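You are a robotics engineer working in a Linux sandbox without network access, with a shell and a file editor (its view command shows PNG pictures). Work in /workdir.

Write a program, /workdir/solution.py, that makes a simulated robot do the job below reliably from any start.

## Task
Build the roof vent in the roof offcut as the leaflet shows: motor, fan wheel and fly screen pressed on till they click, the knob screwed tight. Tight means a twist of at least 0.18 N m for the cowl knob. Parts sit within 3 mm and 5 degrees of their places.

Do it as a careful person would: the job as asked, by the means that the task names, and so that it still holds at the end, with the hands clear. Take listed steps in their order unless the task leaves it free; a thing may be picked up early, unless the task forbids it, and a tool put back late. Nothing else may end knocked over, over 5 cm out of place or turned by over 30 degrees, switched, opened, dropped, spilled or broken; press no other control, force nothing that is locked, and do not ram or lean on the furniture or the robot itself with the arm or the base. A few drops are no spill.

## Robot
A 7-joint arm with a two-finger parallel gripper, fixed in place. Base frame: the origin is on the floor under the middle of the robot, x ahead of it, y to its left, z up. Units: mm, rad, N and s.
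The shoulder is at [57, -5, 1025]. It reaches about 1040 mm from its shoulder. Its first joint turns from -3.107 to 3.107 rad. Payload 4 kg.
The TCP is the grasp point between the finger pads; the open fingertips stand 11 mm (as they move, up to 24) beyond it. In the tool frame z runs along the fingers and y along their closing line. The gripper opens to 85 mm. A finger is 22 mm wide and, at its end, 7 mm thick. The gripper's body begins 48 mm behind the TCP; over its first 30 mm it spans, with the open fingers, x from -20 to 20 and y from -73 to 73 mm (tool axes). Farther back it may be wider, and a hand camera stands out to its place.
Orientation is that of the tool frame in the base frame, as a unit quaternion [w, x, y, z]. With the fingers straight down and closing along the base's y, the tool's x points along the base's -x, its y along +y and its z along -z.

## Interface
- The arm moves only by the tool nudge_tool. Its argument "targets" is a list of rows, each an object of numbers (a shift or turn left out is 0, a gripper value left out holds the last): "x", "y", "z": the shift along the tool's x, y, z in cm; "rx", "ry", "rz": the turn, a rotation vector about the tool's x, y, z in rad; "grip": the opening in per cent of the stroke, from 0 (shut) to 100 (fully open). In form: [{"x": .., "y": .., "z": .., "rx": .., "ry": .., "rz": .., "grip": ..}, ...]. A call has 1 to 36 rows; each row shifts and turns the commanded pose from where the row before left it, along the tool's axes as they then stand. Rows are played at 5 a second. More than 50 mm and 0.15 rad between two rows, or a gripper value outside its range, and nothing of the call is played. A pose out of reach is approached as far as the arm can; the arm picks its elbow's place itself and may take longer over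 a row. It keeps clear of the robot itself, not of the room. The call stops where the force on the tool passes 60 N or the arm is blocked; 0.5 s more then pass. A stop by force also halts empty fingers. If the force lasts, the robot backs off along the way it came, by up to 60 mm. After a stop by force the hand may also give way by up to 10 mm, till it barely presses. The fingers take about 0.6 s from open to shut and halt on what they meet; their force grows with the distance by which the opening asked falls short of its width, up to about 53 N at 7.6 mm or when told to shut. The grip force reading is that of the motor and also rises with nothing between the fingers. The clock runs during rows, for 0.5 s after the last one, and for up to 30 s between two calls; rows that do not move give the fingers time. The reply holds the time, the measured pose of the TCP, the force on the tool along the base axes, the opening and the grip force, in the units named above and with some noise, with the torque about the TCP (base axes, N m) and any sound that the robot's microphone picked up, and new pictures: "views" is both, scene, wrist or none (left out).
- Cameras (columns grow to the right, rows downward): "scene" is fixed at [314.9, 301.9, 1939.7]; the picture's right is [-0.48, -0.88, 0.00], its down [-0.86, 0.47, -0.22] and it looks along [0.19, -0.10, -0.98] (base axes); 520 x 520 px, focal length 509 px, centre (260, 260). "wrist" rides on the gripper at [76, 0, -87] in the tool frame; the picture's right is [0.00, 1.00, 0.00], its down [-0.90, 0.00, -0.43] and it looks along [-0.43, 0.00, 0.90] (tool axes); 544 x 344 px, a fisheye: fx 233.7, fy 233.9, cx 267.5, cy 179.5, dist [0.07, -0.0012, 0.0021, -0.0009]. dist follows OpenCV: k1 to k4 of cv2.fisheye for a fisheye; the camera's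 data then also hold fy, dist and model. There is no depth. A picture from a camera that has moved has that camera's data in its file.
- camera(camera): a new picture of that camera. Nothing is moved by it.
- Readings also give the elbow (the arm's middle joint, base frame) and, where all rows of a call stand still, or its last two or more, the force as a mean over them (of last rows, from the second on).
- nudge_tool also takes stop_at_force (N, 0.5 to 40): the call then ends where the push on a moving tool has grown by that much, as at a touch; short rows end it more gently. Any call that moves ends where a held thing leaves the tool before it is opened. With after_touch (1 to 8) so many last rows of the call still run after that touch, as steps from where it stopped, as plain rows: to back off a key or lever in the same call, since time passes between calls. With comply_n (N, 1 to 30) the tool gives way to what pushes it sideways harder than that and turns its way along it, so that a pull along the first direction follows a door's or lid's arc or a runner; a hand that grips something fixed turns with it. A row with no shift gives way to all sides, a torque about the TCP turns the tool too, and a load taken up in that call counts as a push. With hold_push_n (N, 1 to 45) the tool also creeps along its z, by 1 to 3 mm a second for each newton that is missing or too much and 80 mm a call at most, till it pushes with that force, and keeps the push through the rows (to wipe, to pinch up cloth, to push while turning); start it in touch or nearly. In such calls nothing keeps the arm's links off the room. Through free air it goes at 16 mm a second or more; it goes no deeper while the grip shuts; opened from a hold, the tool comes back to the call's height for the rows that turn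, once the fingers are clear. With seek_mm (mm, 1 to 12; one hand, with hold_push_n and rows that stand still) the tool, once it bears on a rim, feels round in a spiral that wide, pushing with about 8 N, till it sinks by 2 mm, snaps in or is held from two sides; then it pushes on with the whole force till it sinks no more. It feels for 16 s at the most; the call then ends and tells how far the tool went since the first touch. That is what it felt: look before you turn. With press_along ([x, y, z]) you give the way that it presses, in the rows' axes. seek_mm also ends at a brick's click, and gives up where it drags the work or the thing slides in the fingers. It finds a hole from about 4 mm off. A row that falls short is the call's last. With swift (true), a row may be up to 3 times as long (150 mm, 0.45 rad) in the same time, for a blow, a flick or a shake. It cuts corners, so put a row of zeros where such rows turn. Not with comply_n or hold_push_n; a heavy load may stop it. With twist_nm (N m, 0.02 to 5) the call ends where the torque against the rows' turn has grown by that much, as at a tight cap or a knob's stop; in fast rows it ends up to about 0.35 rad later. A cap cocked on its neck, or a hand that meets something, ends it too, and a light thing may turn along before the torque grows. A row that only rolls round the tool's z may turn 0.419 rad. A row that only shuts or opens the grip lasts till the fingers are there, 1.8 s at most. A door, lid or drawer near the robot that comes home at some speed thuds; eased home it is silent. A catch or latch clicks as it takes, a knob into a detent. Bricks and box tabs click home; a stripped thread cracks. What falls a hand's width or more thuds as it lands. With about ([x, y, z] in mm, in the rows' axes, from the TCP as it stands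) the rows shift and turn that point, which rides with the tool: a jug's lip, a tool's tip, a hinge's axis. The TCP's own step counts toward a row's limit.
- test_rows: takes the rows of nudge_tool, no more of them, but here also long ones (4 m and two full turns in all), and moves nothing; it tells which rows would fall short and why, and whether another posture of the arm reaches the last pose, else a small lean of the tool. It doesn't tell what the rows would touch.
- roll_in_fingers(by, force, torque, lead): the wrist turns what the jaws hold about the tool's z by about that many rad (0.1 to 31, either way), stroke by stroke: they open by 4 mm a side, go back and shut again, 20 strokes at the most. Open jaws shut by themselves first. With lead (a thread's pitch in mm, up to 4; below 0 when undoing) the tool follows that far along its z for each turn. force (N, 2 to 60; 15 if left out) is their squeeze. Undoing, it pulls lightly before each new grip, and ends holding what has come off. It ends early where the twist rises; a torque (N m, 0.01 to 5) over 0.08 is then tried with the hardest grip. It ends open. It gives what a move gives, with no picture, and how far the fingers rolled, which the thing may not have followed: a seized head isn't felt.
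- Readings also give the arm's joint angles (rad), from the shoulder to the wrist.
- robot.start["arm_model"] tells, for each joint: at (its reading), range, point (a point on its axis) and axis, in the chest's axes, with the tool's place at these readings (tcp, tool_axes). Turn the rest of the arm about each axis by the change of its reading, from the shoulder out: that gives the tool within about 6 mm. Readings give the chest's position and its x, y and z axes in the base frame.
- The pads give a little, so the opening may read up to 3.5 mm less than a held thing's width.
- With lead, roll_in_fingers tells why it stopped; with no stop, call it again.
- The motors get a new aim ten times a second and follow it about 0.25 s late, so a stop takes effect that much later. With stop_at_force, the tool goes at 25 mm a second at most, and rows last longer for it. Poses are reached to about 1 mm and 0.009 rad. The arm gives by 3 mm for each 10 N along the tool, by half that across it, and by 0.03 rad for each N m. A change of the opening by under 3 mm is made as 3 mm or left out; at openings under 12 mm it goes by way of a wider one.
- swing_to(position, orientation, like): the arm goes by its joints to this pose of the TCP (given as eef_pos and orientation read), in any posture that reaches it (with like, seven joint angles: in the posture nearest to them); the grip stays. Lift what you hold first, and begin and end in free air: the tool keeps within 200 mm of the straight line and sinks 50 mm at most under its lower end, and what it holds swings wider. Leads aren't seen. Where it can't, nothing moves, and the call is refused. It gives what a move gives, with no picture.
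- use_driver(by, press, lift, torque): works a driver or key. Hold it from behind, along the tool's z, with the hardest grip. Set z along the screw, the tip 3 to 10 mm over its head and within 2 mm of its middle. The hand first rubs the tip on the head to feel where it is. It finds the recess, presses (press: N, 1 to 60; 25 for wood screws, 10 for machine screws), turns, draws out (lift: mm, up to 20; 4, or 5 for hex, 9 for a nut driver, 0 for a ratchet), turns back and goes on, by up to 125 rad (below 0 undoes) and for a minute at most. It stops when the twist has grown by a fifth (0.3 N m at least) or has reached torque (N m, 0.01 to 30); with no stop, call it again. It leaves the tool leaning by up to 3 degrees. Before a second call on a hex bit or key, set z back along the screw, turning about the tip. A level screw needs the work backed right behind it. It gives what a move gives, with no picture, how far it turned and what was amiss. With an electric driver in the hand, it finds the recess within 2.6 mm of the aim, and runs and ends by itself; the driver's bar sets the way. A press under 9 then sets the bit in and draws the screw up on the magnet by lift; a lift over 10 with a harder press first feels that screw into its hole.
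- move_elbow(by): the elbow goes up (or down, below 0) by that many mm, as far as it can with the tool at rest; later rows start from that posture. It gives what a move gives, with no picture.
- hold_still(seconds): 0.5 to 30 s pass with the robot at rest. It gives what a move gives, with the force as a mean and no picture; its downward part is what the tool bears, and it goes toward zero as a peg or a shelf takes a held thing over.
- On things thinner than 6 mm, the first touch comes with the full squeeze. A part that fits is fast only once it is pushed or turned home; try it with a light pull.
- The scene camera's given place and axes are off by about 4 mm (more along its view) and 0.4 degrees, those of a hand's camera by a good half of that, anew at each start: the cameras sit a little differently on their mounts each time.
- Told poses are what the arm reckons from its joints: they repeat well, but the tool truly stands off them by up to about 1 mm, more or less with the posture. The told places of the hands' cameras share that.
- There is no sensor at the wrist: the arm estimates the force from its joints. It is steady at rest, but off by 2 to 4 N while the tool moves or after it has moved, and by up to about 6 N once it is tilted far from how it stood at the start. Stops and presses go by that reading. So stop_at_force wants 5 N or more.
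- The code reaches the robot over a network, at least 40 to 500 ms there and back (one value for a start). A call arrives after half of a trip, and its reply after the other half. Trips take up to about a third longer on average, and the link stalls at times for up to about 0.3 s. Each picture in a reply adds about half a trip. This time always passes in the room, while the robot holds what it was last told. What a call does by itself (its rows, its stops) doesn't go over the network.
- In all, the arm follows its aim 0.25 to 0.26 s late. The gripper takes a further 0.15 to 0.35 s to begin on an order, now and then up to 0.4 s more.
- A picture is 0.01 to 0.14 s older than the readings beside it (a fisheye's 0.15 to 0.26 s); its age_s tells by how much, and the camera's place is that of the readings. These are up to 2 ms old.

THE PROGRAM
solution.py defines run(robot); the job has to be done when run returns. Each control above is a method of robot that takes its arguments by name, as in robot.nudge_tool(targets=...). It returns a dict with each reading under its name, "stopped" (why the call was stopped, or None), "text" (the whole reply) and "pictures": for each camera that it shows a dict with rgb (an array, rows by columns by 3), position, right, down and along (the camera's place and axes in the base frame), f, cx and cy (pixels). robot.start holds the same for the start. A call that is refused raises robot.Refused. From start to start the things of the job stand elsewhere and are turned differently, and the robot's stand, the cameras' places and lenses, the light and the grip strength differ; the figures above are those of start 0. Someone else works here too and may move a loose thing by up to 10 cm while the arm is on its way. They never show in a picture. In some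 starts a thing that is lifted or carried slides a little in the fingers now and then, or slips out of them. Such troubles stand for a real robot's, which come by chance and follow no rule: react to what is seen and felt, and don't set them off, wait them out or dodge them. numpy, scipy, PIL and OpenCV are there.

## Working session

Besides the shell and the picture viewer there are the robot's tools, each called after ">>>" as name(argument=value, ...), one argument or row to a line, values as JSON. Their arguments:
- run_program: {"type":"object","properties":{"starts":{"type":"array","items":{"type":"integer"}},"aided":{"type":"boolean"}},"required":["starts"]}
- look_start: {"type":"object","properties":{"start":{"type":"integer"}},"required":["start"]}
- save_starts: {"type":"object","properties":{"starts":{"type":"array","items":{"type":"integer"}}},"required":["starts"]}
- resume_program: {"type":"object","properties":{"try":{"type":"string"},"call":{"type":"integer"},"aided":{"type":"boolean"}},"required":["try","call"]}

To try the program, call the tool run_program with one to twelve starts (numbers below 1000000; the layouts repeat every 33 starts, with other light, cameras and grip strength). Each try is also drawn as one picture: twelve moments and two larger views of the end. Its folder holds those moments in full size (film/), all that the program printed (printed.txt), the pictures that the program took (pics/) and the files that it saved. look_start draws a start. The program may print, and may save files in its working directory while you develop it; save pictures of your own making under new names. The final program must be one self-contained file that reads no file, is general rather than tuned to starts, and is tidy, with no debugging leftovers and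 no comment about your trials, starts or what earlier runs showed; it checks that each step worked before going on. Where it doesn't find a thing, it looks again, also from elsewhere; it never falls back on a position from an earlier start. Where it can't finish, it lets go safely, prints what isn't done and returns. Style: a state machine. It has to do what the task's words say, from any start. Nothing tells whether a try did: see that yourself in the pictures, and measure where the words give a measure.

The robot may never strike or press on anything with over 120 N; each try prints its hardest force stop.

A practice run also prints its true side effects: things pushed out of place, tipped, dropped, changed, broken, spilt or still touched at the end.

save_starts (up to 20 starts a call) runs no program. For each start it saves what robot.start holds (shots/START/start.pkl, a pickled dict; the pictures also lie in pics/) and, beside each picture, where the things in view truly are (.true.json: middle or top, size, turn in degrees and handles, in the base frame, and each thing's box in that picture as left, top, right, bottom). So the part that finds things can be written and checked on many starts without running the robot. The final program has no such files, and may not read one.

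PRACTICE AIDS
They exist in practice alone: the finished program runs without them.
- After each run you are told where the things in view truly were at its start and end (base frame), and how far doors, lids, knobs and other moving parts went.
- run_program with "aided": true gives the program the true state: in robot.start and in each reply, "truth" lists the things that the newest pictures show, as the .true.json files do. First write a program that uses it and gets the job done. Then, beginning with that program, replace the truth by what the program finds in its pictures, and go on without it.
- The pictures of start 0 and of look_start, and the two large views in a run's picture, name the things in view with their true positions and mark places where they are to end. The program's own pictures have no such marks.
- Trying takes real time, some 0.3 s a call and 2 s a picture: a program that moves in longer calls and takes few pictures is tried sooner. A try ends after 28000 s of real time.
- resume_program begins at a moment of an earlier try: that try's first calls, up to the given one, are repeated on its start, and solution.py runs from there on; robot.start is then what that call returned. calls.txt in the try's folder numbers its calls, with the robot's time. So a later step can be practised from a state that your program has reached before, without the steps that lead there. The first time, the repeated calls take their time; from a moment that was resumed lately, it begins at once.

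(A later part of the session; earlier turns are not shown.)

```bash
cd /workdir; cat src/d_planning.py src/e_arm.py
```

```text
# ---------------------------------------------------------------- planning

def tool_turn(yaw, lean=0.0):
    """The tool's orientation with the camera toward `yaw` and the fingers leaning that way by `lean`."""
    return turn(Z * yaw) @ turn(-Y * lean) @ DOWN


def twist_and_tilt(pose):
    x, y, z, w = Rotation.from_matrix(pose[:3, :3] @ DOWN).as_quat()
    twist = 2 * math.atan2(z, w)
    return twist, turn_of(turn(-Z * twist) @ pose[:3, :3] @ DOWN)


def grasp_pose(point, yaw, lean, hold):
    """The tool's pose with its pads evenly about the upright line through `point`, over the heights of the hold."""
    rotation = tool_turn(yaw, lean)
    tips = point + heading(yaw) * (hold.high - hold.low) / 2 * math.tan(lean) + Z * (hold.low + 11 * abs(math.sin(lean)))
    return frame(tips - rotation[:, 2] * fingertip(hold.width), rotation)


def upright_grasps(part, leans):
    """The ways to hold a standing part, as tool poses in its own frame."""
    hold = part.hold
    yaws = np.arange(0, 2 * math.pi, QUARTER if part.shape is SEAL else math.pi / 12)
    return [grasp_pose(heading(yaw + side * QUARTER) * hold.radius, yaw, lean, hold)
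            for yaw in yaws for lean in leans for side in ((-1, 1) if hold.radius else (0,))]


def side_grasps(part, leans):
    """The ways to hold a part that lies on its side, the fingers leaning from its head toward its foot."""
    rest, grasps = part.on_side.rest, []
    middle = min(rest[2, 3], -rest[0, 3])
    for lean, flip in itertools.product(leans, (0, math.pi)):
        rotation = tool_turn(math.pi, lean) @ turn(Z * flip)
        beyond = min(10, (middle - 2 - 11 * abs(math.sin(lean))) / math.cos(lean))
        grasps.append(inverse(rest) @ frame(Z * rest[2, 3] - rotation[:, 2] * (fingertip(part.hold.width) - beyond), rotation))
    return grasps


class Planner:
    """Knows the arm's reach and what stands on the bench, and plans grasps and ways."""

    def __init__(self, start):
        model = start['arm_model']
        chest = frame(start['chest position'], np.array(start['chest axes']).T)
        points = apply(chest, model['point'])
        self.shoulder = np.r_[points[0, :2], points[1, 2]]
        self.upper, self.fore = math.dist(points[1], points[3]), math.dist(points[3], points[5])
        self.hand = math.dist(points[5], apply(chest, model['tcp']))
        self.easy_span = self.upper + self.fore - 22
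        self.level = -math.inf  # the bench's height, once it is known
        self.things = {}        # name: (shape, pose)

    def azimuth(self, pose):
        return math.atan2(pose[1, 3] - self.shoulder[1], pose[0, 3] - self.shoulder[0])

    def distance(self, pose):
        return math.dist(pose[:2, 3], self.shoulder[:2])

    def kept_out(self, pose, distance):
        """The pose, moved out from the robot if it is nearer than `distance`."""
        return shifted(pose, heading(self.azimuth(pose)) * max(0, distance - self.distance(pose)))

    def to_wrist(self, pose):
        return pose[:3, 3] - pose[:3, 2] * self.hand - self.shoulder

    def span(self, pose):
        return np.linalg.norm(self.to_wrist(pose))

    def posture(self, pose):
        """The joint angles for a tool pose with the elbow straight up, and the elbow's height."""
        wrist = self.to_wrist(pose)
        span = np.clip(np.linalg.norm(wrist), 150, self.upper + self.fore - 0.1)
        swivel = math.atan2(wrist[1], wrist[0])
        lift = math.atan2(math.hypot(*wrist[:2]), wrist[2]) \
            - math.acos((self.upper ** 2 + span ** 2 - self.fore ** 2) / (2 * self.upper * span))
        bend = math.acos((span ** 2 - self.upper ** 2 - self.fore ** 2) / (2 * self.upper * self.fore))
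        left = turn(-Y * (lift + bend)) @ turn(-Z * swivel) @ pose[:3, :3] @ turn(Z * math.pi)
        roll, flex = -math.atan2(left[1, 2], left[0, 2]), math.acos(np.clip(left[2, 2], -1, 1))
        spin = -math.atan2(left[2, 1], -left[2, 0])
        if abs(roll) > 2.4:
            roll, flex, spin = wrap(roll + math.pi), -flex, wrap(spin + math.pi)
        return np.array([swivel, lift, 0, bend, roll, flex, spin]), self.shoulder[2] + self.upper * math.cos(lift)

    def strain(self, pose):
        """How awkward a tool pose is for the arm; infinite if it is out of reach."""
        joints, span = self.posture(pose)[0], self.span(pose)
        twist = abs(wrap(twist_and_tilt(pose)[0] - self.azimuth(pose)))
        if span > self.easy_span + 8 or joints[3] > 2.4 or abs(joints[5]) > 1.95 or max(abs(joints[6]), twist) > 2.6:
            return math.inf
        return 0.25 * twist ** 2 + ramp(span, self.easy_span - 45, self.easy_span + 8) + ramp(-abs(joints[5]), -0.45, 0)

    def within_reach(self, pose, span=None):
        """The pose, with the fingers leaning outward just as far as the arm needs to get there."""
        axis = heading(self.azimuth(pose) - QUARTER)
        for lean in np.arange(0, 1.1, 0.01):
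            leaning = frame(pose[:3, 3], turn(axis * lean) @ pose[:3, :3])
            excess = self.span(leaning) - (span or self.easy_span)
            if excess <= 0:
                return leaning
        return shifted(leaning, -unit(self.to_wrist(leaning)) * excess)

    def collides(self, points, margin, without=()):
        return any(shape.holds(pose, points, margin).any()
                   for name, (shape, pose) in self.things.items() if name not in without)

    def ground(self, places):
        """The heights of the known things at an array of (x, y) places."""
        heights = np.full(places.shape[:-1], self.level, np.float32)
        for z in self.level + np.arange(1, 160, 2):
            points = np.dstack([places, np.full(heights.shape, z)])
            for shape, pose in self.things.values():
                heights[shape.holds(pose, points, 1)] = z
        return heights

    def hand_fits(self, tool, opening, margin, without=()):
        """Whether the hand has room here; the fingers may come closer to things than the rest of it."""
        skin = hand_shape(round(opening)).skin
        fingers, rest = apply(tool, skin[skin[:, 2] > -14]), apply(tool, skin[skin[:, 2] <= -14])
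        return not (rest[:, 2].min() < self.level + 8 or fingers[:, 2].min() < self.level
                    or self.collides(rest, margin, without) or self.collides(fingers + Z * margin / 3, margin / 3, without))

    def between(self, a, b, step, angle=0.12):
        """Poses from after `a` to `b`; the tool turns the way round that keeps its last joint in range."""
        turns = []
        for pose in (a, b):
            twist, tilt = twist_and_tilt(pose)
            turns.append(np.r_[self.azimuth(pose) + wrap(twist - self.azimuth(pose)), tilt])
        count = max(1, math.ceil(math.dist(a[:3, 3], b[:3, 3]) / step), math.ceil(math.dist(*turns) / angle))
        return [frame(place, turn(Z * twist) @ turn(tilt) @ DOWN) for place, (twist, *tilt)
                in zip(line(a[:3, 3], b[:3, 3], count + 1)[1:], line(*turns, count + 1)[1:])]

    def route(self, start, goal, skin, without=(), margin=14):
        """A low way for the tool, with the points `skin` fixed to it, that passes over or round things."""
        span = max(self.easy_span, self.span(start), self.span(goal)) + 0.5
        low, best = min(start[2, 3], goal[2, 3]), None
        nearest = min(430, self.distance(start), self.distance(goal))
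        direct = [start] + self.between(start, goal, 25)
        inward = -heading(self.azimuth(direct[len(direct) // 2]))
        for bow in (0, 60, 130, 200):
            way = [self.kept_out(shifted(pose, inward * bow * math.sin(share) + Z * (low - pose[2, 3])), nearest)
                   for pose, share in zip(direct, np.linspace(0, math.pi, len(direct)))]
            lifts = np.array([self.lift_needed(pose, skin, without, margin, span) for pose in way], float)
            lifts[[0, -1]] = np.maximum(lifts[[0, -1]], (start[2, 3] - low, goal[2, 3] - low))
            run = np.cumsum([0] + [apart(a, b) + 4 for a, b in zip(way, way[1:])])
            lifts = (lifts - np.maximum(np.abs(run - run[:, None]) - 32, 0)).max(1)
            cost = lifts.max() + bow / 3
            if best is None or cost < best[0]:
                best = cost, [self.within_reach(shifted(pose, Z * lift), span) for pose, lift in zip(way, lifts)]
            if lifts.max() < abs(start[2, 3] - goal[2, 3]) + 45:
                break
        return best[1] + [goal]

    def lift_needed(self, pose, skin, without, margin, span):
        for lift in range(0, 330, 10):
            points = apply(self.within_reach(shifted(pose, Z * lift), span), skin)
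            if points[:, 2].min() > self.level + margin and not self.collides(points, margin, without):
                break
        return lift

    def easiest(self, options, cost, fits):
        """The cheapest option that fits with much room, else with little."""
        costs = [cost(option) for option in options]
        ranked = [options[i] for i in np.argsort(costs) if costs[i] < math.inf]
        return next((option for margin in (14, 5) for option in ranked if fits(option, margin)), None)

    def target_for(self, part, grasp, targets, rise):
        """Of the target poses the one that suits this grasp best, or None."""
        names = [other.shape.name for other in PARTS[:PARTS.index(part) + 1]] + [OFFCUT.name]

        def fits(target, margin):
            on_offcut = apart(target, self.things[OFFCUT.name][1]) < 20
            return self.hand_fits(target @ grasp, part.hold.opening, margin, names if on_offcut else names[-2:-1])

        return self.easiest(targets, lambda target: self.strain(target @ grasp)
                            + self.strain(shifted(target @ grasp, Z * rise)), fits)

    def transfer(self, part, pose, grasps, targets, rise):
        """A grasp of the part at `pose` and a target to which it can take the part, or None."""
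        def cost(grasp):
            tool = pose @ grasp
            return self.strain(tool) + self.strain(shifted(tool, Z * 25)) + 4 * (math.pi - tilt_of(tool))

        def fits(grasp, margin):
            return self.hand_fits(pose @ grasp, part.hold.opening, margin, [part.shape.name]) \
                and self.target_for(part, grasp, targets, rise) is not None

        grasp = self.easiest(grasps, cost, fits)
        return None if grasp is None else (grasp, self.target_for(part, grasp, targets, rise))


# ---------------------------------------------------------------- the arm

STILL = {'x': 0.0}      # a row that only lets time pass


class Dropped(Exception):
    """The held part has left the fingers."""


class Blocked(Exception):
    """A move did not get where it was sent."""


class Arm:
    """Moves, feels and looks."""

    def __init__(self, robot, planner):
        self.robot, self.planner = robot, planner
        self.mount = np.eye(4)      # where the hand camera truly sits, relative to its told place
        self.held = None            # (shape, its pose in the tool frame)
        self.held_gap = 0.0
        self.clicks = 0
        self.note(robot.start)

    def note(self, reply):
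        w, x, y, z = reply['orientation']
        self.pose = frame(reply['eef_pos'], Rotation.from_quat([x, y, z, w]).as_matrix())
        self.gap, self.force = reply['finger_gap'], np.array(reply['force'])
        self.elbow, self.torque = reply['elbow'], reply['wrist_torque'][2]
        self.clicks += sum('snap' in text or 'click' in text
                           for text in reply['text'].splitlines() if text.startswith('heard'))
        if self.held and (self.gap < self.held_gap / 2 or 'left the tool' in (reply['stopped'] or '')):
            raise Dropped
        return reply

    def play(self, rows, **options):
        """Plays rows in as many calls as they need; gives the reason if they were stopped."""
        for first in range(0, len(rows), 36):
            stopped = self.note(self.robot.nudge_tool(targets=rows[first:first + 36], **options))['stopped']
            if stopped:
                return stopped
        return None

    def rows_through(self, poses, step):
        rows, last = [], self.pose
        for goal in poses:
            for pose in self.planner.between(last, goal, step):
                change = inverse(last) @ pose
                rows.append(dict(zip(('x', 'y', 'z', 'rx', 'ry', 'rz'),
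                                     map(float, np.r_[change[:3, 3] / 10, turn_of(change[:3, :3])]))))
                last = pose
        return rows

    def error(self, goal):
        """How far the tool is from a pose: the shift plus the turn at a lever of 60 mm."""
        change = inverse(self.pose) @ goal
        return np.linalg.norm(change[:3, 3]) + 60 * np.linalg.norm(turn_of(change[:3, :3]))

    def go(self, *poses, step=40.0):
        stopped = self.play(self.rows_through(poses, step) + [STILL] * 3)
        if stopped and 'left the tool' in stopped:      # the fingers only brushed something
            stopped = self.play(self.rows_through(poses[-1:], step) + [STILL] * 3)
        if stopped or self.error(poses[-1]) > 15:
            raise Blocked(stopped or 'the arm fell short')

    def hold(self, shape, pose):
        self.held, self.held_gap = (shape, inverse(self.pose) @ pose), self.gap

    def settle(self, goal, within=0.9):
        for _ in range(2):
            if self.error(goal) < within:
                return
            self.go(goal, step=10)

    def rise(self, by, step=15.0):
        goal = shifted(self.pose, Z * by)
        self.go(self.planner.within_reach(goal, max(self.planner.easy_span + 12, self.planner.span(self.pose))), step=step)

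    def travel(self, goal):
        """Goes to a pose in free air, over or round what stands in the way."""
        skin, without = hand_shape(round(self.gap)).skin, ()
        if self.held:
            shape, in_hand = self.held
            skin, without = np.r_[skin, apply(in_hand, shape.skin)], [shape.name]
        self.go(*self.planner.route(self.pose, goal, skin, without), step=36)
        sunk = self.planner.posture(self.pose)[1] - self.elbow[2]
        if sunk > 50:
            self.note(self.robot.move_elbow(by=float(sunk)))

    def look_from(self, pose):
        """Takes a picture from this pose, or from as far above it as the hand needs."""
        planner = self.planner
        lift = planner.lift_needed(pose, hand_shape(round(self.gap)).skin, (), 10, planner.easy_span + 8)
        self.travel(planner.within_reach(shifted(pose, Z * lift), planner.easy_span + 8))
        return self.look()

    def swing(self, goal):
        """Goes to a pose high in free air by the joints, and ends with the elbow up."""
        x, y, z, w = Rotation.from_matrix(goal[:3, :3]).as_quat().tolist()
        self.note(self.robot.swing_to(position=goal[:3, 3].tolist(), orientation=[w, x, y, z],
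                                      like=self.planner.posture(goal)[0].tolist()))

    def feel(self, goal, force=6.0, step=2.0):
        """Moves slowly toward a pose; tells whether it met something on the way."""
        return bool(self.play(self.rows_through([goal], step), stop_at_force=force))

    def touch_height(self, depth):
        """The height of what the shut fingertips meet within that depth below them; -inf if there is nothing."""
        if not self.feel(shifted(self.pose, -Z * depth)):
            return -math.inf
        self.play(self.rows_through([shifted(self.pose, -Z * 3)], 10))
        height = self.pose[2, 3] - fingertip(0)
        self.play(self.rows_through([shifted(self.pose, Z * 5)], 10))
        return height

    def twist(self):
        """How far the hand is turned to the left from facing away from the robot."""
        return wrap(twist_and_tilt(self.pose)[0] - self.planner.azimuth(self.pose))

    def roll_to(self, twist, step, sink=0.0, **options):
        """Turns the tool about its own axis, sinking by `sink` on the way; tells whether it was stopped."""
        angle = self.twist() - twist
        count = max(1, math.ceil(abs(angle) / step))
        return bool(self.play([{'rz': angle / count, 'z': sink / 10 / count}] * count, **options))

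    def grip(self, opening):
        self.held = None
        self.play([{'grip': float(np.clip(opening / 0.85, 0, 100))}])

    def look(self, camera='wrist'):
        picture = self.robot.camera(camera=camera)['pictures'][camera]
        if camera == 'scene':
            return View(picture)
        return View(picture, [(hand_shape(round(self.gap)), self.pose)], self.mount)

    def seek(self):
        """Feels round for the hole under a part that bears on its rim, then eases the push."""
        down = (-self.pose[2, :3]).tolist()
        self.play([STILL] * 5, hold_push_n=10, seek_mm=4, press_along=down)
        self.play([STILL] * 5, hold_push_n=2, press_along=down)

    def push_till_click(self, limit=52.0):
        """Pushes straight down, harder and harder, till it clicks; then lets up the way it came."""
        clicks, start, bias, sent = self.clicks, self.pose[:3, 3], self.force, np.zeros(3)
        for _ in range(30):
            push = self.force - bias
            if self.clicks > clicks or push[2] > limit or start[2] - self.pose[2, 3] > 9:
                break
            # The arm creeps sideways under load; that is steered against.
            step = np.clip(0.3 * push - 0.5 * (self.pose[:3, 3] - start), -2, 2) * (1, 1, 0) - 3 * Z
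            sent += step
            if self.play(self.rows_through([shifted(self.pose, step)], 10)):
                return
        self.play(self.rows_through([shifted(self.pose, -sent)], 6))
```

```bash
cd /workdir; sed -n 1,330p src/f_job.py
```

```text
# ---------------------------------------------------------------- the job

State = enum.Enum('State', 'UNWIND SURVEY CALIBRATE NEXT_PART SEARCH LOCATE APPROACH REACH GRASP CARRY ALIGN SET_DOWN '
                           'PRESS SCREW TIGHTEN INSPECT PUT_ASIDE SLIPPED RECOVER FINISH GIVE_UP DONE')
TRIES_PER_PART = 16
KNOB_TORQUE = 0.32              # N m; the task asks for at least 0.18, and the reading is coarse
KNOB_TURN = 6 * 2 * math.pi     # from the thread's start to the cowl
STROKE = 5.2


class Job:
    """The state machine. Each state is the method of its name, and gives the next state."""

    def __init__(self, robot):
        self.robot = robot
        self.planner = Planner(robot.start)
        self.arm = Arm(robot, self.planner)
        self.things = self.planner.things
        self.todo, self.part = list(PARTS), None
        self.tries, self.trouble = collections.Counter(), 'no progress'
        self.spots = []             # places on the bench where a part can be put down in between
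        self.centre = np.eye(4)     # the vent's axis in the offcut's frame
        self.decoys = []            # where something else was taken for the part
        self.lost_at = None         # where the part is to be looked for after a mishap
        self.grasp_plan = self.target = None
        self.clicks_before, self.presses, self.turned, self.tight = 0, 0, 0.0, False

    def run(self):
        state = State.UNWIND
        while state is not State.DONE:
            try:
                state = getattr(self, state.name.lower())()
            except Dropped:
                state = self.again(State.SLIPPED, 'it slipped out of the fingers')
            except (Blocked, self.robot.Refused) as error:
                state = State.DONE if state is State.GIVE_UP else self.again(State.RECOVER, str(error))
        names = ', '.join(part.shape.name for part in self.todo)
        print(f'Not done ({self.trouble}): {names}.' if self.todo else 'The vent is built.')

    def again(self, state, trouble):
        """Counts a setback, and goes on with `state` while there are tries left."""
        self.tries[self.name] += 1
        self.trouble = trouble
        print(f'{self.name}: {trouble}')
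        return state if self.setbacks < TRIES_PER_PART else State.GIVE_UP

    @property
    def name(self):
        return self.part.shape.name if self.part else 'setting up'

    @property
    def setbacks(self):
        return self.tries[self.name]

    # -- where things are

    @property
    def offcut(self):
        return self.things[OFFCUT.name][1]

    def seat(self, height):
        """The pose on the vent's axis at a height over the bench."""
        return self.offcut @ self.centre @ frame(Z * height)

    def put(self, shape, pose):
        self.things[shape.name] = shape, pose

    def lies(self):
        """The ways in which the part in hand may lie."""
        return [shape for shape in (self.part.shape, self.part.on_side, self.part.flipped) if shape]

    def stack_top(self):
        built = [part for part in PARTS if part not in self.todo]
        return max([OFFCUT_TOP] + [part.home + part.shape.skin[:, 2].max() for part in built])

    def lookout(self, azimuth):
        """A high pose near the robot from which the hand camera sees the bench."""
        return frame(self.planner.shoulder + heading(azimuth) * 550 + Z * 135, tool_turn(azimuth, 0.5))

    def find_offcut(self, view):
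        levels = self.planner.shoulder[2] - np.arange(55, 340, 40)
        _, pose = max((colour_peaks(view, OFFCUT, level, 1)[0] for level in levels), key=lambda peak: peak[0])
        pose = sight(view, OFFCUT, pose, 8, 0.1, 30).pose
        found = fit([view], OFFCUT, pose, (10, 10, 30, 0, 0, 0.1))
        if found.support > 0.8 and found.count > 60 and colour_fit(view, OFFCUT, found.pose) > 0.45:
            away = heading(self.planner.azimuth(found.pose)) @ found.pose[:3, 0] > 0
            self.put(OFFCUT, found.pose @ upright(0, 0, 0, 0 if away else math.pi))
            self.planner.level = found.pose[2, 3]

    def find_leaflet(self, view):
        for _, pose in colour_peaks(view, LEAFLET, self.planner.level):
            found = sight(view, LEAFLET, pose, 16, 0.1, 5)
            if found.support > 0.55 and found.count > 30 and apart(found.pose, self.offcut) < 400:
                self.put(LEAFLET, found.pose)
                return

    def letdowns(self, pose):
        """How often the part has been sought in vain at this place."""
        return sum(apart(decoy, pose) < 20 for decoy in self.decoys)

    def candidates(self, view, shape):
        """The likely places of a loose part in a picture, as (score, shape, pose)."""
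        found = []
        for score, pose in colour_peaks(view, shape, self.planner.level):
            if score > 0.2 and self.planner.distance(pose) < 990:
                seen = sight(view, shape, pose, 6, 0.3 if shape.period < math.pi else None)
                found.append((score * (0.4 + 0.6 * seen.support) * 0.6 ** self.letdowns(seen.pose), shape, seen.pose))
        return found

    def find_parts(self, views, shapes):
        """Gives each part its best place in the pictures that no likelier thing has taken; tells the scores."""
        found = sorted((entry for view in views for shape in shapes for entry in self.candidates(view, shape)),
                       key=lambda entry: -entry[0])
        names, scores = {shape.name for shape in shapes}, {}
        for score, shape, pose in found:
            taken = [name for name in self.things if name not in names or name in scores]
            middle = apply(pose @ inverse(shape.rest), Z * 5)
            if shape.name not in scores and not any(
                    math.dist(middle[:2], self.things[name][1][:2, 3]) < 0.8 * self.things[name][0].skin[:, 0].max() + 10
                    for name in taken if name != LEAFLET.name):
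                scores[shape.name] = score
                self.put(shape, pose)
        return scores

    def register(self, view, pose):
        """Measures the offcut in a picture with the part at `pose`, so that the arm's small errors drop out."""
        cover = view.cover
        view.cover = cover + [(self.part.shape, pose)] + [self.things[part.shape.name] for part in PARTS if part not in self.todo]
        shifts = np.array(list(itertools.product(np.arange(-3.0, 3.1), repeat=3)))
        found = fit([view], OFFCUT, best_match(view, OFFCUT, [self.offcut], shifts), (1, 1, 1, 0, 0, 0.006), widths=(3, 2, 1.5))
        view.cover, rise = cover, found.pose[2, 3] - self.planner.level
        if found.support > 0.75 and found.count > 15 and abs(rise) < 3:
            view.camera = shifted(view.camera, -Z * rise)
            self.put(OFFCUT, shifted(found.pose, -Z * rise))

    # -- states

    def unwind(self):
        """Brings the arm into its working posture, high over the bench's edge and with the elbow up."""
        arm, azimuth = self.arm, self.planner.azimuth(self.arm.pose)
        arm.grip(85)
        arm.rise(self.lookout(azimuth)[2, 3] - arm.pose[2, 3], 40)
        for side in (0.0, -0.3, 0.3, -0.6):
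            with contextlib.suppress(self.robot.Refused):
                arm.swing(self.lookout(azimuth + side))
                break
        return State.SURVEY

    def survey(self):
        """Finds the offcut, the leaflet and the parts, with the arm in one place after another."""
        scene = View(self.robot.start['pictures']['scene'])
        middle = scene.eye + scene.camera[:3, 2] * (scene.eye[2] - self.planner.shoulder[2] + 150) / -scene.camera[2, 2]
        ahead = self.planner.azimuth(frame(middle))
        first = math.copysign(0.8, self.planner.azimuth(self.arm.pose) - ahead)
        views = [scene]
        for side in (first, 0.0, -first, -1.6 * first, 1.6 * first):
            self.arm.travel(self.lookout(ahead + side))
            views += [self.arm.look('scene'), self.arm.look()]
            for view in views[-2:] + views[:1]:
                if OFFCUT.name not in self.things:
                    self.find_offcut(view)
                if OFFCUT.name in self.things and LEAFLET.name not in self.things:
                    self.find_leaflet(view)
            if LEAFLET.name in self.things:
                scores = self.find_parts(views, [MOTOR_ON_SIDE if part.shape is MOTOR else part.shape for part in PARTS])
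                if sum(score > 0.5 for score in scores.values()) == len(PARTS):
                    break
        if LEAFLET.name not in self.things:
            self.trouble = 'the offcut and the leaflet were not both found'
            return State.GIVE_UP
        return State.CALIBRATE

    def calibrate(self):
        """Measures the offcut and the hand camera's mount from turned views, and the height by a touch."""
        arm, views = self.arm, []
        azimuth = self.planner.azimuth(self.offcut)
        for twist, height in ((-1.7, 170), (-0.5, 110), (0.6, 150), (1.8, 110)):
            arm.travel(self.planner.within_reach(frame(apply(self.offcut, Z * height), tool_turn(azimuth + twist))))
            views.append(arm.look())
            if len(views) == 1:
                self.put(OFFCUT, sight(views[0], OFFCUT, self.offcut, 20, 0.06, 15).pose)
        mount_spread = (2.5, 2.5, 2.5, 0.005, 0.005, 0.005)
        found = fit(views, OFFCUT, self.offcut, (10, 10, 10, 0, 0, 0.05), None, mount_spread, (7, 5, 4, 3, 2, 1.5))
        if found.support < 0.75:
            del self.things[OFFCUT.name]
            return self.again(State.SURVEY, 'the offcut was not seen well')
        tips = apply(found.pose, (-78, 0, OFFCUT_TOP))
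        above = frame(tips + Z * (fingertip(0) + 15), tool_turn(azimuth))
        arm.travel(shifted(above, Z * 12))
        arm.grip(0)
        arm.go(above, step=10)
        views.append(arm.look())
        error = arm.touch_height(34) - tips[2]
        arm.rise(30)
        if abs(error) > 12:
            return self.again(State.CALIBRATE, 'the offcut was not felt where it was seen')
        mount = inverse(views[0].told) @ shifted(views[0].camera, Z * error)
        for view in views:
            view.camera = view.told @ mount
        found = fit(views, OFFCUT, shifted(found.pose, Z * error), (10, 10, 0.1, 0, 0, 0.05), None, mount_spread)
        arm.mount = inverse(views[0].told) @ views[0].camera
        for shape, pose in list(self.things.values()):
            self.put(shape, shifted(pose, Z * (found.pose[2, 3] - self.planner.level)))
        self.put(OFFCUT, found.pose)
        self.planner.level = found.pose[2, 3]
        corners = [self.things[shape.name][1][:2, 3] for shape in (SEAL, BODY, OFFCUT) if shape.name in self.things]
        self.spots = [np.average(corners, 0, weights) for weights in itertools.product((3, 1, 0), repeat=len(corners))
                      if sum(weights)]
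        return State.NEXT_PART

    def next_part(self):
        if not self.todo:
            return State.FINISH
        self.part, self.decoys, self.clicks_before = self.todo[0], [], self.arm.clicks
        return State.APPROACH if self.name in self.things else State.SEARCH

    def search(self):
        """Looks for the part all over the bench, from high up and from several sides."""
        azimuth = self.planner.azimuth(self.things.pop(self.name)[1] if self.name in self.things else self.offcut)
        self.arm.grip(85)
        views = []
        for side in (0.0, -0.7, 0.7):
            self.arm.travel(self.lookout(azimuth + side))
            views += [self.arm.look(), self.arm.look('scene')]
            score = self.find_parts(views, self.lies()).get(self.name, 0)
            if score > 0.5:
                break
        self.lost_at = self.things[self.name][1] if score > 0.3 else self.offcut
        return State.LOCATE if score > 0.3 else self.again(State.LOCATE, 'it was not found on the bench')

    def locate(self):
        """Looks from three sides for a part that has fallen or moved, however it lies and whatever it lies on."""
        arm, planner, middle = self.arm, self.planner, self.lost_at[:3, 3]
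        height = planner.level + max(140, self.stack_top() + 85 if apart(self.lost_at, self.offcut) < 220 else 0)
        self.things.pop(self.name, None)
        arm.grip(85)
        views = [arm.look_from(frame((*middle[:2], height), tool_turn(planner.azimuth(self.lost_at) + twist)))
                 for twist in np.array([1.3, 0, -1.3]) * math.copysign(1, arm.twist())]
        for view in views:
            view.cover += self.things.values()
        score, shape, pose = max(
            ((score * 0.85 ** self.letdowns(found.pose), shape, found.pose) for shape in self.lies()
             for score, found in locate(views, shape, resting_places(shape, planner.ground, middle, 115))),
            key=lambda entry: entry[0])
        if score < 0.5:
            self.decoys.append(self.lost_at)
        if score < max(0.45, 0.72 - 0.05 * self.setbacks):
            return self.again(State.SEARCH, 'it does not lie where it was looked for')
        if self.part.on_side and abs(pose[2, 2]) < 0.8:
            shape = self.part.on_side
        pose = self.levelled(shape, pose)
        self.put(shape, pose)
        if shape is BODY:       # it may have knocked the seal, which is then looked at again
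            self.todo = list(PARTS)
        return self.seated() or (State.NEXT_PART if shape is BODY and self.on_bench(pose) else State.APPROACH)

    def levelled(self, shape, pose):
        """The pose with what a fit cannot tell taken out: a round thing's spin, and a flat thing's slight tilt."""
        if shape is self.part.on_side:
            spun = turned_about(pose, Z, np.arange(-3.14, 3.14, 0.02), pose)
            pose = min(spun, key=lambda pose: tilt_of(pose @ inverse(shape.rest)))
        foot = pose @ inverse(shape.rest)
        for level in self.planner.level + np.array([0, OFFCUT_TOP]):
            if abs(foot[2, 3] - level) < 4 and tilt_of(foot) < 0.02 + 2.5 / shape.radius:
                middle = apply(foot, Z * 8)
                return upright(*middle[:2], level, yaw_of(foot)) @ shape.rest
        return pose

    def free_spots(self, shape, near):
        """The places on the bench with room for a part, the nearest first."""
        radius = max(np.abs(shape.skin[:, :2]).max(), 30)
        outline = np.concatenate([circle(radius * share, 8) for share in (1.0, 0.65, 0.3)])
        return [spot for spot in sorted(self.spots, key=lambda spot: math.dist(spot, near[:2, 3]))
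                if math.dist(spot, self.offcut[:2, 3]) > 100
                and not self.planner.collides(outline + (*spot, self.planner.level), 12, [shape.name])]

    def plan(self, shape, pose):
        """Chooses the grasp and where the part goes with it: to its seat, or first to a free spot."""
        part, planner = self.part, self.planner
        yaws = np.arange(0, 2 * math.pi, math.pi / 8)
        spots = [[upright(*spot, planner.level, yaw) for yaw in yaws] for spot in self.free_spots(shape, pose)]

        def ways():
            if shape is part.shape:
                seats = [self.seat(part.loose) @ upright(0, 0, 0, yaw) for yaw in yaws[::4 if part.hold.radius else 1]]
                if part is self.todo[0]:
                    yield upright_grasps(part, part.hold.leans), seats, self.hover_height() - part.loose
                for standing in spots:
                    if planner.transfer(part, standing[0], upright_grasps(part, (0.0,)), seats, 25):
                        yield upright_grasps(part, np.arange(0, 1, 0.16)), standing, 25
                return
            if shape is part.flipped:
                for standing, yaw in itertools.product(spots, yaws[::2]):
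                    spin = upright(0, 0, 0, yaw)
                    yield [spin @ grasp for grasp in side_grasps(part, (-0.78,))], [
                        spot @ part.on_side.rest @ inverse(spin) for spot in standing
                        if planner.transfer(part, spot @ part.on_side.rest, side_grasps(part, (0.78,)), standing, 25)], 25
                return
            steep = side_grasps(part, (0.6, 0.78, 0.96))
            for standing in spots:
                yield steep, standing, 25
            for standing in spots:
                yield side_grasps(part, (0.0, 0.25, -0.25, 0.5, -0.5)), [
                    spot @ shape.rest for spot in standing
                    if planner.transfer(part, spot @ shape.rest, steep[2:], standing, 25)], 25

        return next(filter(None, (planner.transfer(part, pose, *way) for way in ways())), None)

    def hover_height(self):
        return self.stack_top() + 10

    def on_offcut(self, pose):
        return OFFCUT.holds(self.offcut, [np.r_[pose[:2, 3], self.planner.level + 20]], 0)[0] or apart(pose, self.offcut) < 80

    def on_bench(self, foot):
        return abs(foot[2, 3] - self.planner.level) < 1 and tilt_of(foot) < 0.02

    def view_pose(self, shape, pose, tool, above):
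        """The tool's pose for a look at a part, with the fingertips that far above its top."""
        return shifted(tool, Z * (apply(pose, shape.skin)[:, 2].max() + above + 24 - tool[2, 3]))

    def approach(self):
        """Goes over the part, finds it exactly and plans how to take it."""
        part, (shape, pose) = self.part, self.things[self.name]
        foot = pose @ inverse(shape.rest)
        self.arm.grip(part.hold.opening)
        view = self.arm.look_from(self.view_pose(shape, pose, frame(foot[:3, 3], tool_turn(self.planner.azimuth(pose))), 55))
        view.cover += [thing for name, thing in self.things.items() if name != shape.name]
        found = sight(view, shape, pose, 16, 0.05 if tilt_of(foot) > 0.02 else None)
```

```bash
cd /workdir; sed -n 331,800p src/f_job.py
```

```text
        if found.support < (0.55 if colour_fit(view, shape, found.pose) > 0.3 else 0.7):
            return self.lose('it is not where it was')
        pose = found.pose
        if shape in (KNOB, KNOB_FLIPPED) and shows_bore(view, pose) != (shape is KNOB_FLIPPED):
            shape, pose = KNOB if shape is KNOB_FLIPPED else KNOB_FLIPPED, pose @ KNOB_FLIPPED.rest
        self.put(shape, pose)
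        if self.on_bench(foot):
            self.spots.append((pose @ inverse(shape.rest))[:2, 3])
        if state := self.seated():
            return state
        plan = self.plan(shape, pose)
        if plan is None:
            return self.lose('no grasp has room and is in reach')
        self.grasp_plan, self.target = plan
        return State.REACH

    def lose(self, trouble):
        """Doubts the part's place, and has it looked for afresh round there."""
        self.lost_at = self.things[self.name][1]
        self.decoys.append(self.lost_at)
        return self.again(State.LOCATE, trouble)

    def still_there(self, view):
        """Updates the part's pose from a close picture; tells whether it is where it was."""
        shape, pose = self.things[self.name]
        view.cover += [thing for name, thing in self.things.items() if name != shape.name]
        found = sight(view, shape, pose, 4, 0.05)
        if found.support < (0.33 if shape.radius < 50 else 0.6) or apart(found.pose, pose) > 4:
            return False
        self.put(shape, found.pose)
        return True

    def grasp_tool(self):
        return self.things[self.name][1] @ self.grasp_plan

    def reach(self):
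        """Takes the open fingers down round the part."""
        arm, (shape, pose) = self.arm, self.things[self.name]
        if not self.still_there(arm.look_from(self.view_pose(shape, pose, self.grasp_tool(), 10))):
            return self.again(State.APPROACH, 'it has been moved')
        tool = self.grasp_tool()
        up = unit(Z - tool[:3, 1] * tool[2, 1])     # as steep as can be between the pads
        arm.go(shifted(tool, up * min((arm.pose[2, 3] - 3 - tool[2, 3]) / up[2], 45)), step=10)
        if arm.feel(shifted(tool, up * 1.5), 9, 5) and arm.pose[2, 3] > tool[2, 3] + 4:
            return self.again(State.RECOVER, 'the fingers met something')
        return State.GRASP if self.still_there(arm.look()) else self.again(State.RECOVER, 'it has been moved')

    def grasp(self):
        """Grips the part and lifts it a little."""
        arm = self.arm
        arm.settle(self.grasp_tool())
        arm.grip(0)
        if abs(arm.gap - self.part.hold.width) > 4:
            return self.again(State.RECOVER, 'the grip missed')
        arm.hold(*self.things[self.name])
        self.clicks_before, self.presses, self.turned, self.tight = arm.clicks, 0, 0.0, False
        arm.rise(20, 7)
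        return State.CARRY if self.check_hold(arm.look()) else self.again(State.PUT_ASIDE, 'it sits badly in the fingers')

    def check_hold(self, view):
        """Updates the part's pose in the fingers; tells whether it was seen there."""
        shape, in_hand = self.arm.held
        found = sight_in_hand(view, shape, self.arm.pose, self.arm.pose @ in_hand)
        if found.support > 0.45:
            self.arm.held = shape, inverse(self.arm.pose) @ found.pose
        self.put(shape, self.arm.pose @ self.arm.held[1])
        return found.support > 0.45

    def tool_for(self, pose):
        return pose @ inverse(self.arm.held[1])

    def carry_to(self, pose):
        self.arm.travel(self.planner.within_reach(self.tool_for(pose), self.planner.easy_span + 15))

    def carry(self):
        """Takes the part over its seat, or sets it on the bench as planned."""
        arm, part = self.arm, self.part
        if self.on_offcut(self.target):
            self.carry_to(shifted(self.target, Z * (self.hover_height() - part.loose)))
            return State.ALIGN
        self.carry_to(shifted(self.target, Z * 20))
        if self.check_hold(arm.look()):
            arm.go(shifted(self.tool_for(self.target), Z * 10), step=10)
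        arm.feel(shifted(self.tool_for(self.target), -Z * 6))
        shape = part.on_side if tilt_of(self.target) > 1 else part.shape
        self.put(shape, self.levelled(shape, self.target))
        arm.grip(part.hold.opening)
        arm.rise(40)
        return State.NEXT_PART

    def align(self):
        """Brings the part just over its seat, looking at both till they stay in line."""
        arm, part = self.arm, self.part
        for step in range(4):
            view = arm.look()
            self.register(view, arm.pose @ arm.held[1])
            if not self.check_hold(view):
                return self.again(State.PUT_ASIDE, 'it sits badly in the fingers')
            yaw = yaw_of(inverse(self.offcut) @ arm.pose @ arm.held[1])
            self.target = self.seat(part.clear) @ upright(0, 0, 0, yaw - wrap(yaw, QUARTER) * bool(part.hold.radius))
            goal = shifted(self.tool_for(self.target), Z * 6)
            if step and arm.error(goal) < 2.5:
                break
            arm.go(shifted(goal, Z * max(3, arm.pose[2, 3] - goal[2, 3])), goal, step=10)
        arm.go(shifted(goal, -Z * 3))
        arm.settle(shifted(goal, -Z * 3))
        return State.SET_DOWN

    def set_down(self):
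        """Lowers the part by feel till it bears, and lets go."""
        arm, part = self.arm, self.part
        shape, in_hand = arm.held
        below = shifted(self.tool_for(self.target), Z * (part.loose - part.clear - 7))

        def too_high(*holds):
            return max((arm.pose @ hold)[2, 3] for hold in holds) - self.planner.level - part.loose

        if shape is SEAL:       # it has no rim to catch on
            arm.feel(shifted(below, -Z * 5))
        else:
            # A slide in the fingers may have been misjudged, so the hold as it was taken counts too.
            for force in (6, 9):
                arm.feel(below, force)
                if too_high(in_hand, inverse(self.grasp_plan)) < 2.5:
                    break
            else:
                arm.seek()
            if too_high(in_hand) > 2.5:
                arm.rise(part.clear + 8 - part.loose - too_high(in_hand), 5)
                return self.again(State.ALIGN if self.setbacks % 3 < 2 else State.PUT_ASIDE, 'it did not go onto its seat')
        self.put(shape, arm.pose @ in_hand)
        arm.grip(part.hold.width + 12)
        if shape is KNOB:
            return State.SCREW
        arm.rise(shape.skin[:, 2].max() - part.hold.low + 8)
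        return State.INSPECT

    def press(self):
        """Pushes the part home with the fingertips."""
        arm, (opening, height) = self.arm, self.part.press
        bearing = self.seat(self.part.loose + height)[:3, 3]
        clear = self.part.shape.skin[:, 2].max() - height + 12
        above = frame(bearing + Z * (fingertip(opening) + clear), tool_turn(twist_and_tilt(arm.pose)[0]))
        rotation = self.planner.within_reach(above, self.planner.easy_span + 12)[:3, :3]
        lower_edge = -rotation[:, 0] * np.clip(rotation[2, 0] * 150, -11, 11)
        tool = frame(bearing - rotation[:, 2] * fingertip(opening) - lower_edge, rotation)
        arm.grip(opening)
        arm.go(shifted(tool, Z * clear), shifted(tool, Z * 7), step=10)
        arm.settle(shifted(tool, Z * 6), 1.5)
        arm.feel(shifted(tool, -Z * 8))
        if arm.pose[2, 3] - tool[2, 3] < 4 and arm.clicks == self.clicks_before:
            arm.push_till_click()
            self.presses += 1
        arm.rise(clear)
        return State.INSPECT

    def take_knob(self, twist, opening):
        """Turns the open hand to that twist and grips the knob on its stud."""
        arm, hold = self.arm, self.part.hold
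        arm.roll_to(twist, 0.4)
        place = self.seat(self.part.home + 3 + fingertip(hold.width))[:3, 3]
        tool = frame(place, tool_turn(twist_and_tilt(arm.pose)[0]))
        arm.settle(self.planner.within_reach(tool, self.planner.easy_span + 12), 1.3)
        arm.grip(opening)

    def screw(self):
        """Turns the knob down its stud, stroke by stroke and with a light grip, till it bears."""
        arm, width = self.arm, self.part.hold.width
        self.take_knob(STROKE / 2, width - 3)
        if arm.gap < width - 2:
            arm.grip(width + 10)
            arm.rise(30)
            self.lost_at = self.offcut
            return self.again(State.LOCATE, 'it is not on the stud')
        before = arm.twist()
        stopped = arm.roll_to(-STROKE / 2, 0.4 if self.turned < KNOB_TURN - STROKE else 0.2, 2.0, twist_nm=0.3)
        self.turned += max(before - arm.twist(), 0.5)
        arm.grip(width + 10)
        return State.TIGHTEN if stopped or self.turned > KNOB_TURN else State.SCREW

    def tighten(self):
        """Turns the knob on a little at a time with the full grip; the twist is read as the fingers let go."""
        arm = self.arm
        for attempt in range(7):
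            self.take_knob(arm.twist() if attempt else 1.0, 0)
            arm.roll_to(arm.twist() - 0.25, 0.05)
            loaded = arm.torque
            arm.grip(self.part.hold.width + 10)
            self.tight = loaded - arm.torque > KNOB_TORQUE
            if self.tight or (loaded - arm.torque < 0.1 and attempt):
                break
        if not self.tight and self.turned < KNOB_TURN + 2 * STROKE:
            return State.SCREW
        arm.rise(30)
        return State.INSPECT

    def inspect(self):
        """Checks from above that the part sits in its place."""
        arm, part = self.arm, self.part
        shape, pose = self.things[part.shape.name]
        home = self.seat(part.home) @ upright(0, 0, 0, yaw_of(inverse(self.offcut) @ pose))
        arm.grip(60)
        view = arm.look_from(self.view_pose(shape, home, frame(home[:3, 3], tool_turn(self.planner.azimuth(home))), 35))
        self.register(view, home)
        level = sight(view, shape, home, 4, 0.1 if part.hold.radius else None)
        found = plainest(level, fit([view], shape, level.pose, (3, 3, 2, 0.05, 0.05, 0.05 * bool(shape.period))))
        self.put(shape, found.pose if found.support > 0.45 else home)
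        self.lost_at = home
        return (found.support > 0.45 or self.clicked()) and self.seated() or self.again(State.LOCATE, 'it is not in its place')

    def clicked(self):
        return bool(self.part.press) and self.arm.clicks > self.clicks_before

    def seated(self):
        """What is to be done next if the part is on its seat; None if it is not."""
        part = self.part
        shape, pose = self.things[part.shape.name]
        off = inverse(self.seat(part.home)) @ pose
        aside, above = math.hypot(*off[:2, 3]), off[2, 3]
        yaw = abs(wrap(yaw_of(off), QUARTER)) if part.hold.radius else 0
        placed = aside < (1.5 if shape is SEAL else 2.5) and -3 < above < part.loose - part.home + 3 \
            and tilt_of(off) < (0.05 if shape.radius > 45 else 0.15) and yaw < 0.03
        if not (placed or self.clicked()):
            return None
        if shape is KNOB and not (self.tight and above < 3.5):
            self.turned = 0.0
            return self.again(State.SCREW, 'it is not tight')
        if part.press and not self.clicked() and self.presses < 3:
            return self.again(State.PRESS, 'it has not clicked') if self.presses else State.PRESS
        if shape in (BODY, SCREEN) and placed:
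            self.centre = self.centre @ frame(off[:3, 3] * (1, 1, 0))
        self.put(part.shape, self.seat(part.home) @ upright(0, 0, 0, yaw_of(off)))
        self.todo = PARTS[PARTS.index(part) + 1:]
        return State.NEXT_PART

    def put_aside(self):
        """Sets the held part down on a free spot of the bench, however it hangs in the fingers."""
        arm = self.arm
        shape, in_hand = arm.held
        now = arm.pose @ in_hand
        spot = next(iter(self.free_spots(shape, now)), now[:2, 3])
        down = shifted(now, np.r_[spot - now[:2, 3], self.planner.level - apply(now, shape.skin)[:, 2].min()])
        self.carry_to(shifted(down, Z * 30))
        arm.feel(shifted(arm.pose, -Z * 55), 6, 4)
        self.lost_at = down
        arm.grip(self.part.hold.opening)
        arm.rise(60)
        return State.LOCATE

    def slipped(self):
        """A part that is still caught by its tip is put aside; one that fell is looked for below the hand."""
        arm = self.arm
        shape, in_hand = arm.held
        self.lost_at = arm.pose @ in_hand
        if arm.gap > 2 and shape in (MOTOR, SCREEN):
            arm.hold(shape, shifted(self.lost_at, -Z * (shape.skin[:, 2].max() - self.part.hold.low - 10)))
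            return State.PUT_ASIDE
        arm.grip(self.part.hold.opening)
        arm.rise(60)
        return State.LOCATE

    def recover(self):
        """Frees the hand after a setback."""
        arm = self.arm
        if self.part and not arm.held:
            arm.grip(self.part.hold.opening)
        arm.rise(40)
        if not self.part:
            return State.UNWIND
        if arm.held:
            return State.PUT_ASIDE
        if self.name not in self.things:
            return State.SEARCH
        self.lost_at = self.things[self.name][1]
        return State.LOCATE

    def finish(self):
        self.arm.grip(85)
        self.arm.travel(self.lookout(self.planner.azimuth(self.offcut)))
        return State.DONE

    def give_up(self):
        """Lets go of what is held, on the bench, and takes the hand clear."""
        if self.arm.held:
            with contextlib.suppress(Dropped, Blocked):
                self.put_aside()
        self.arm.grip(max(self.arm.gap, 55))
        self.arm.rise(80)
        return State.DONE


def run(robot):
    Job(robot).run()
```

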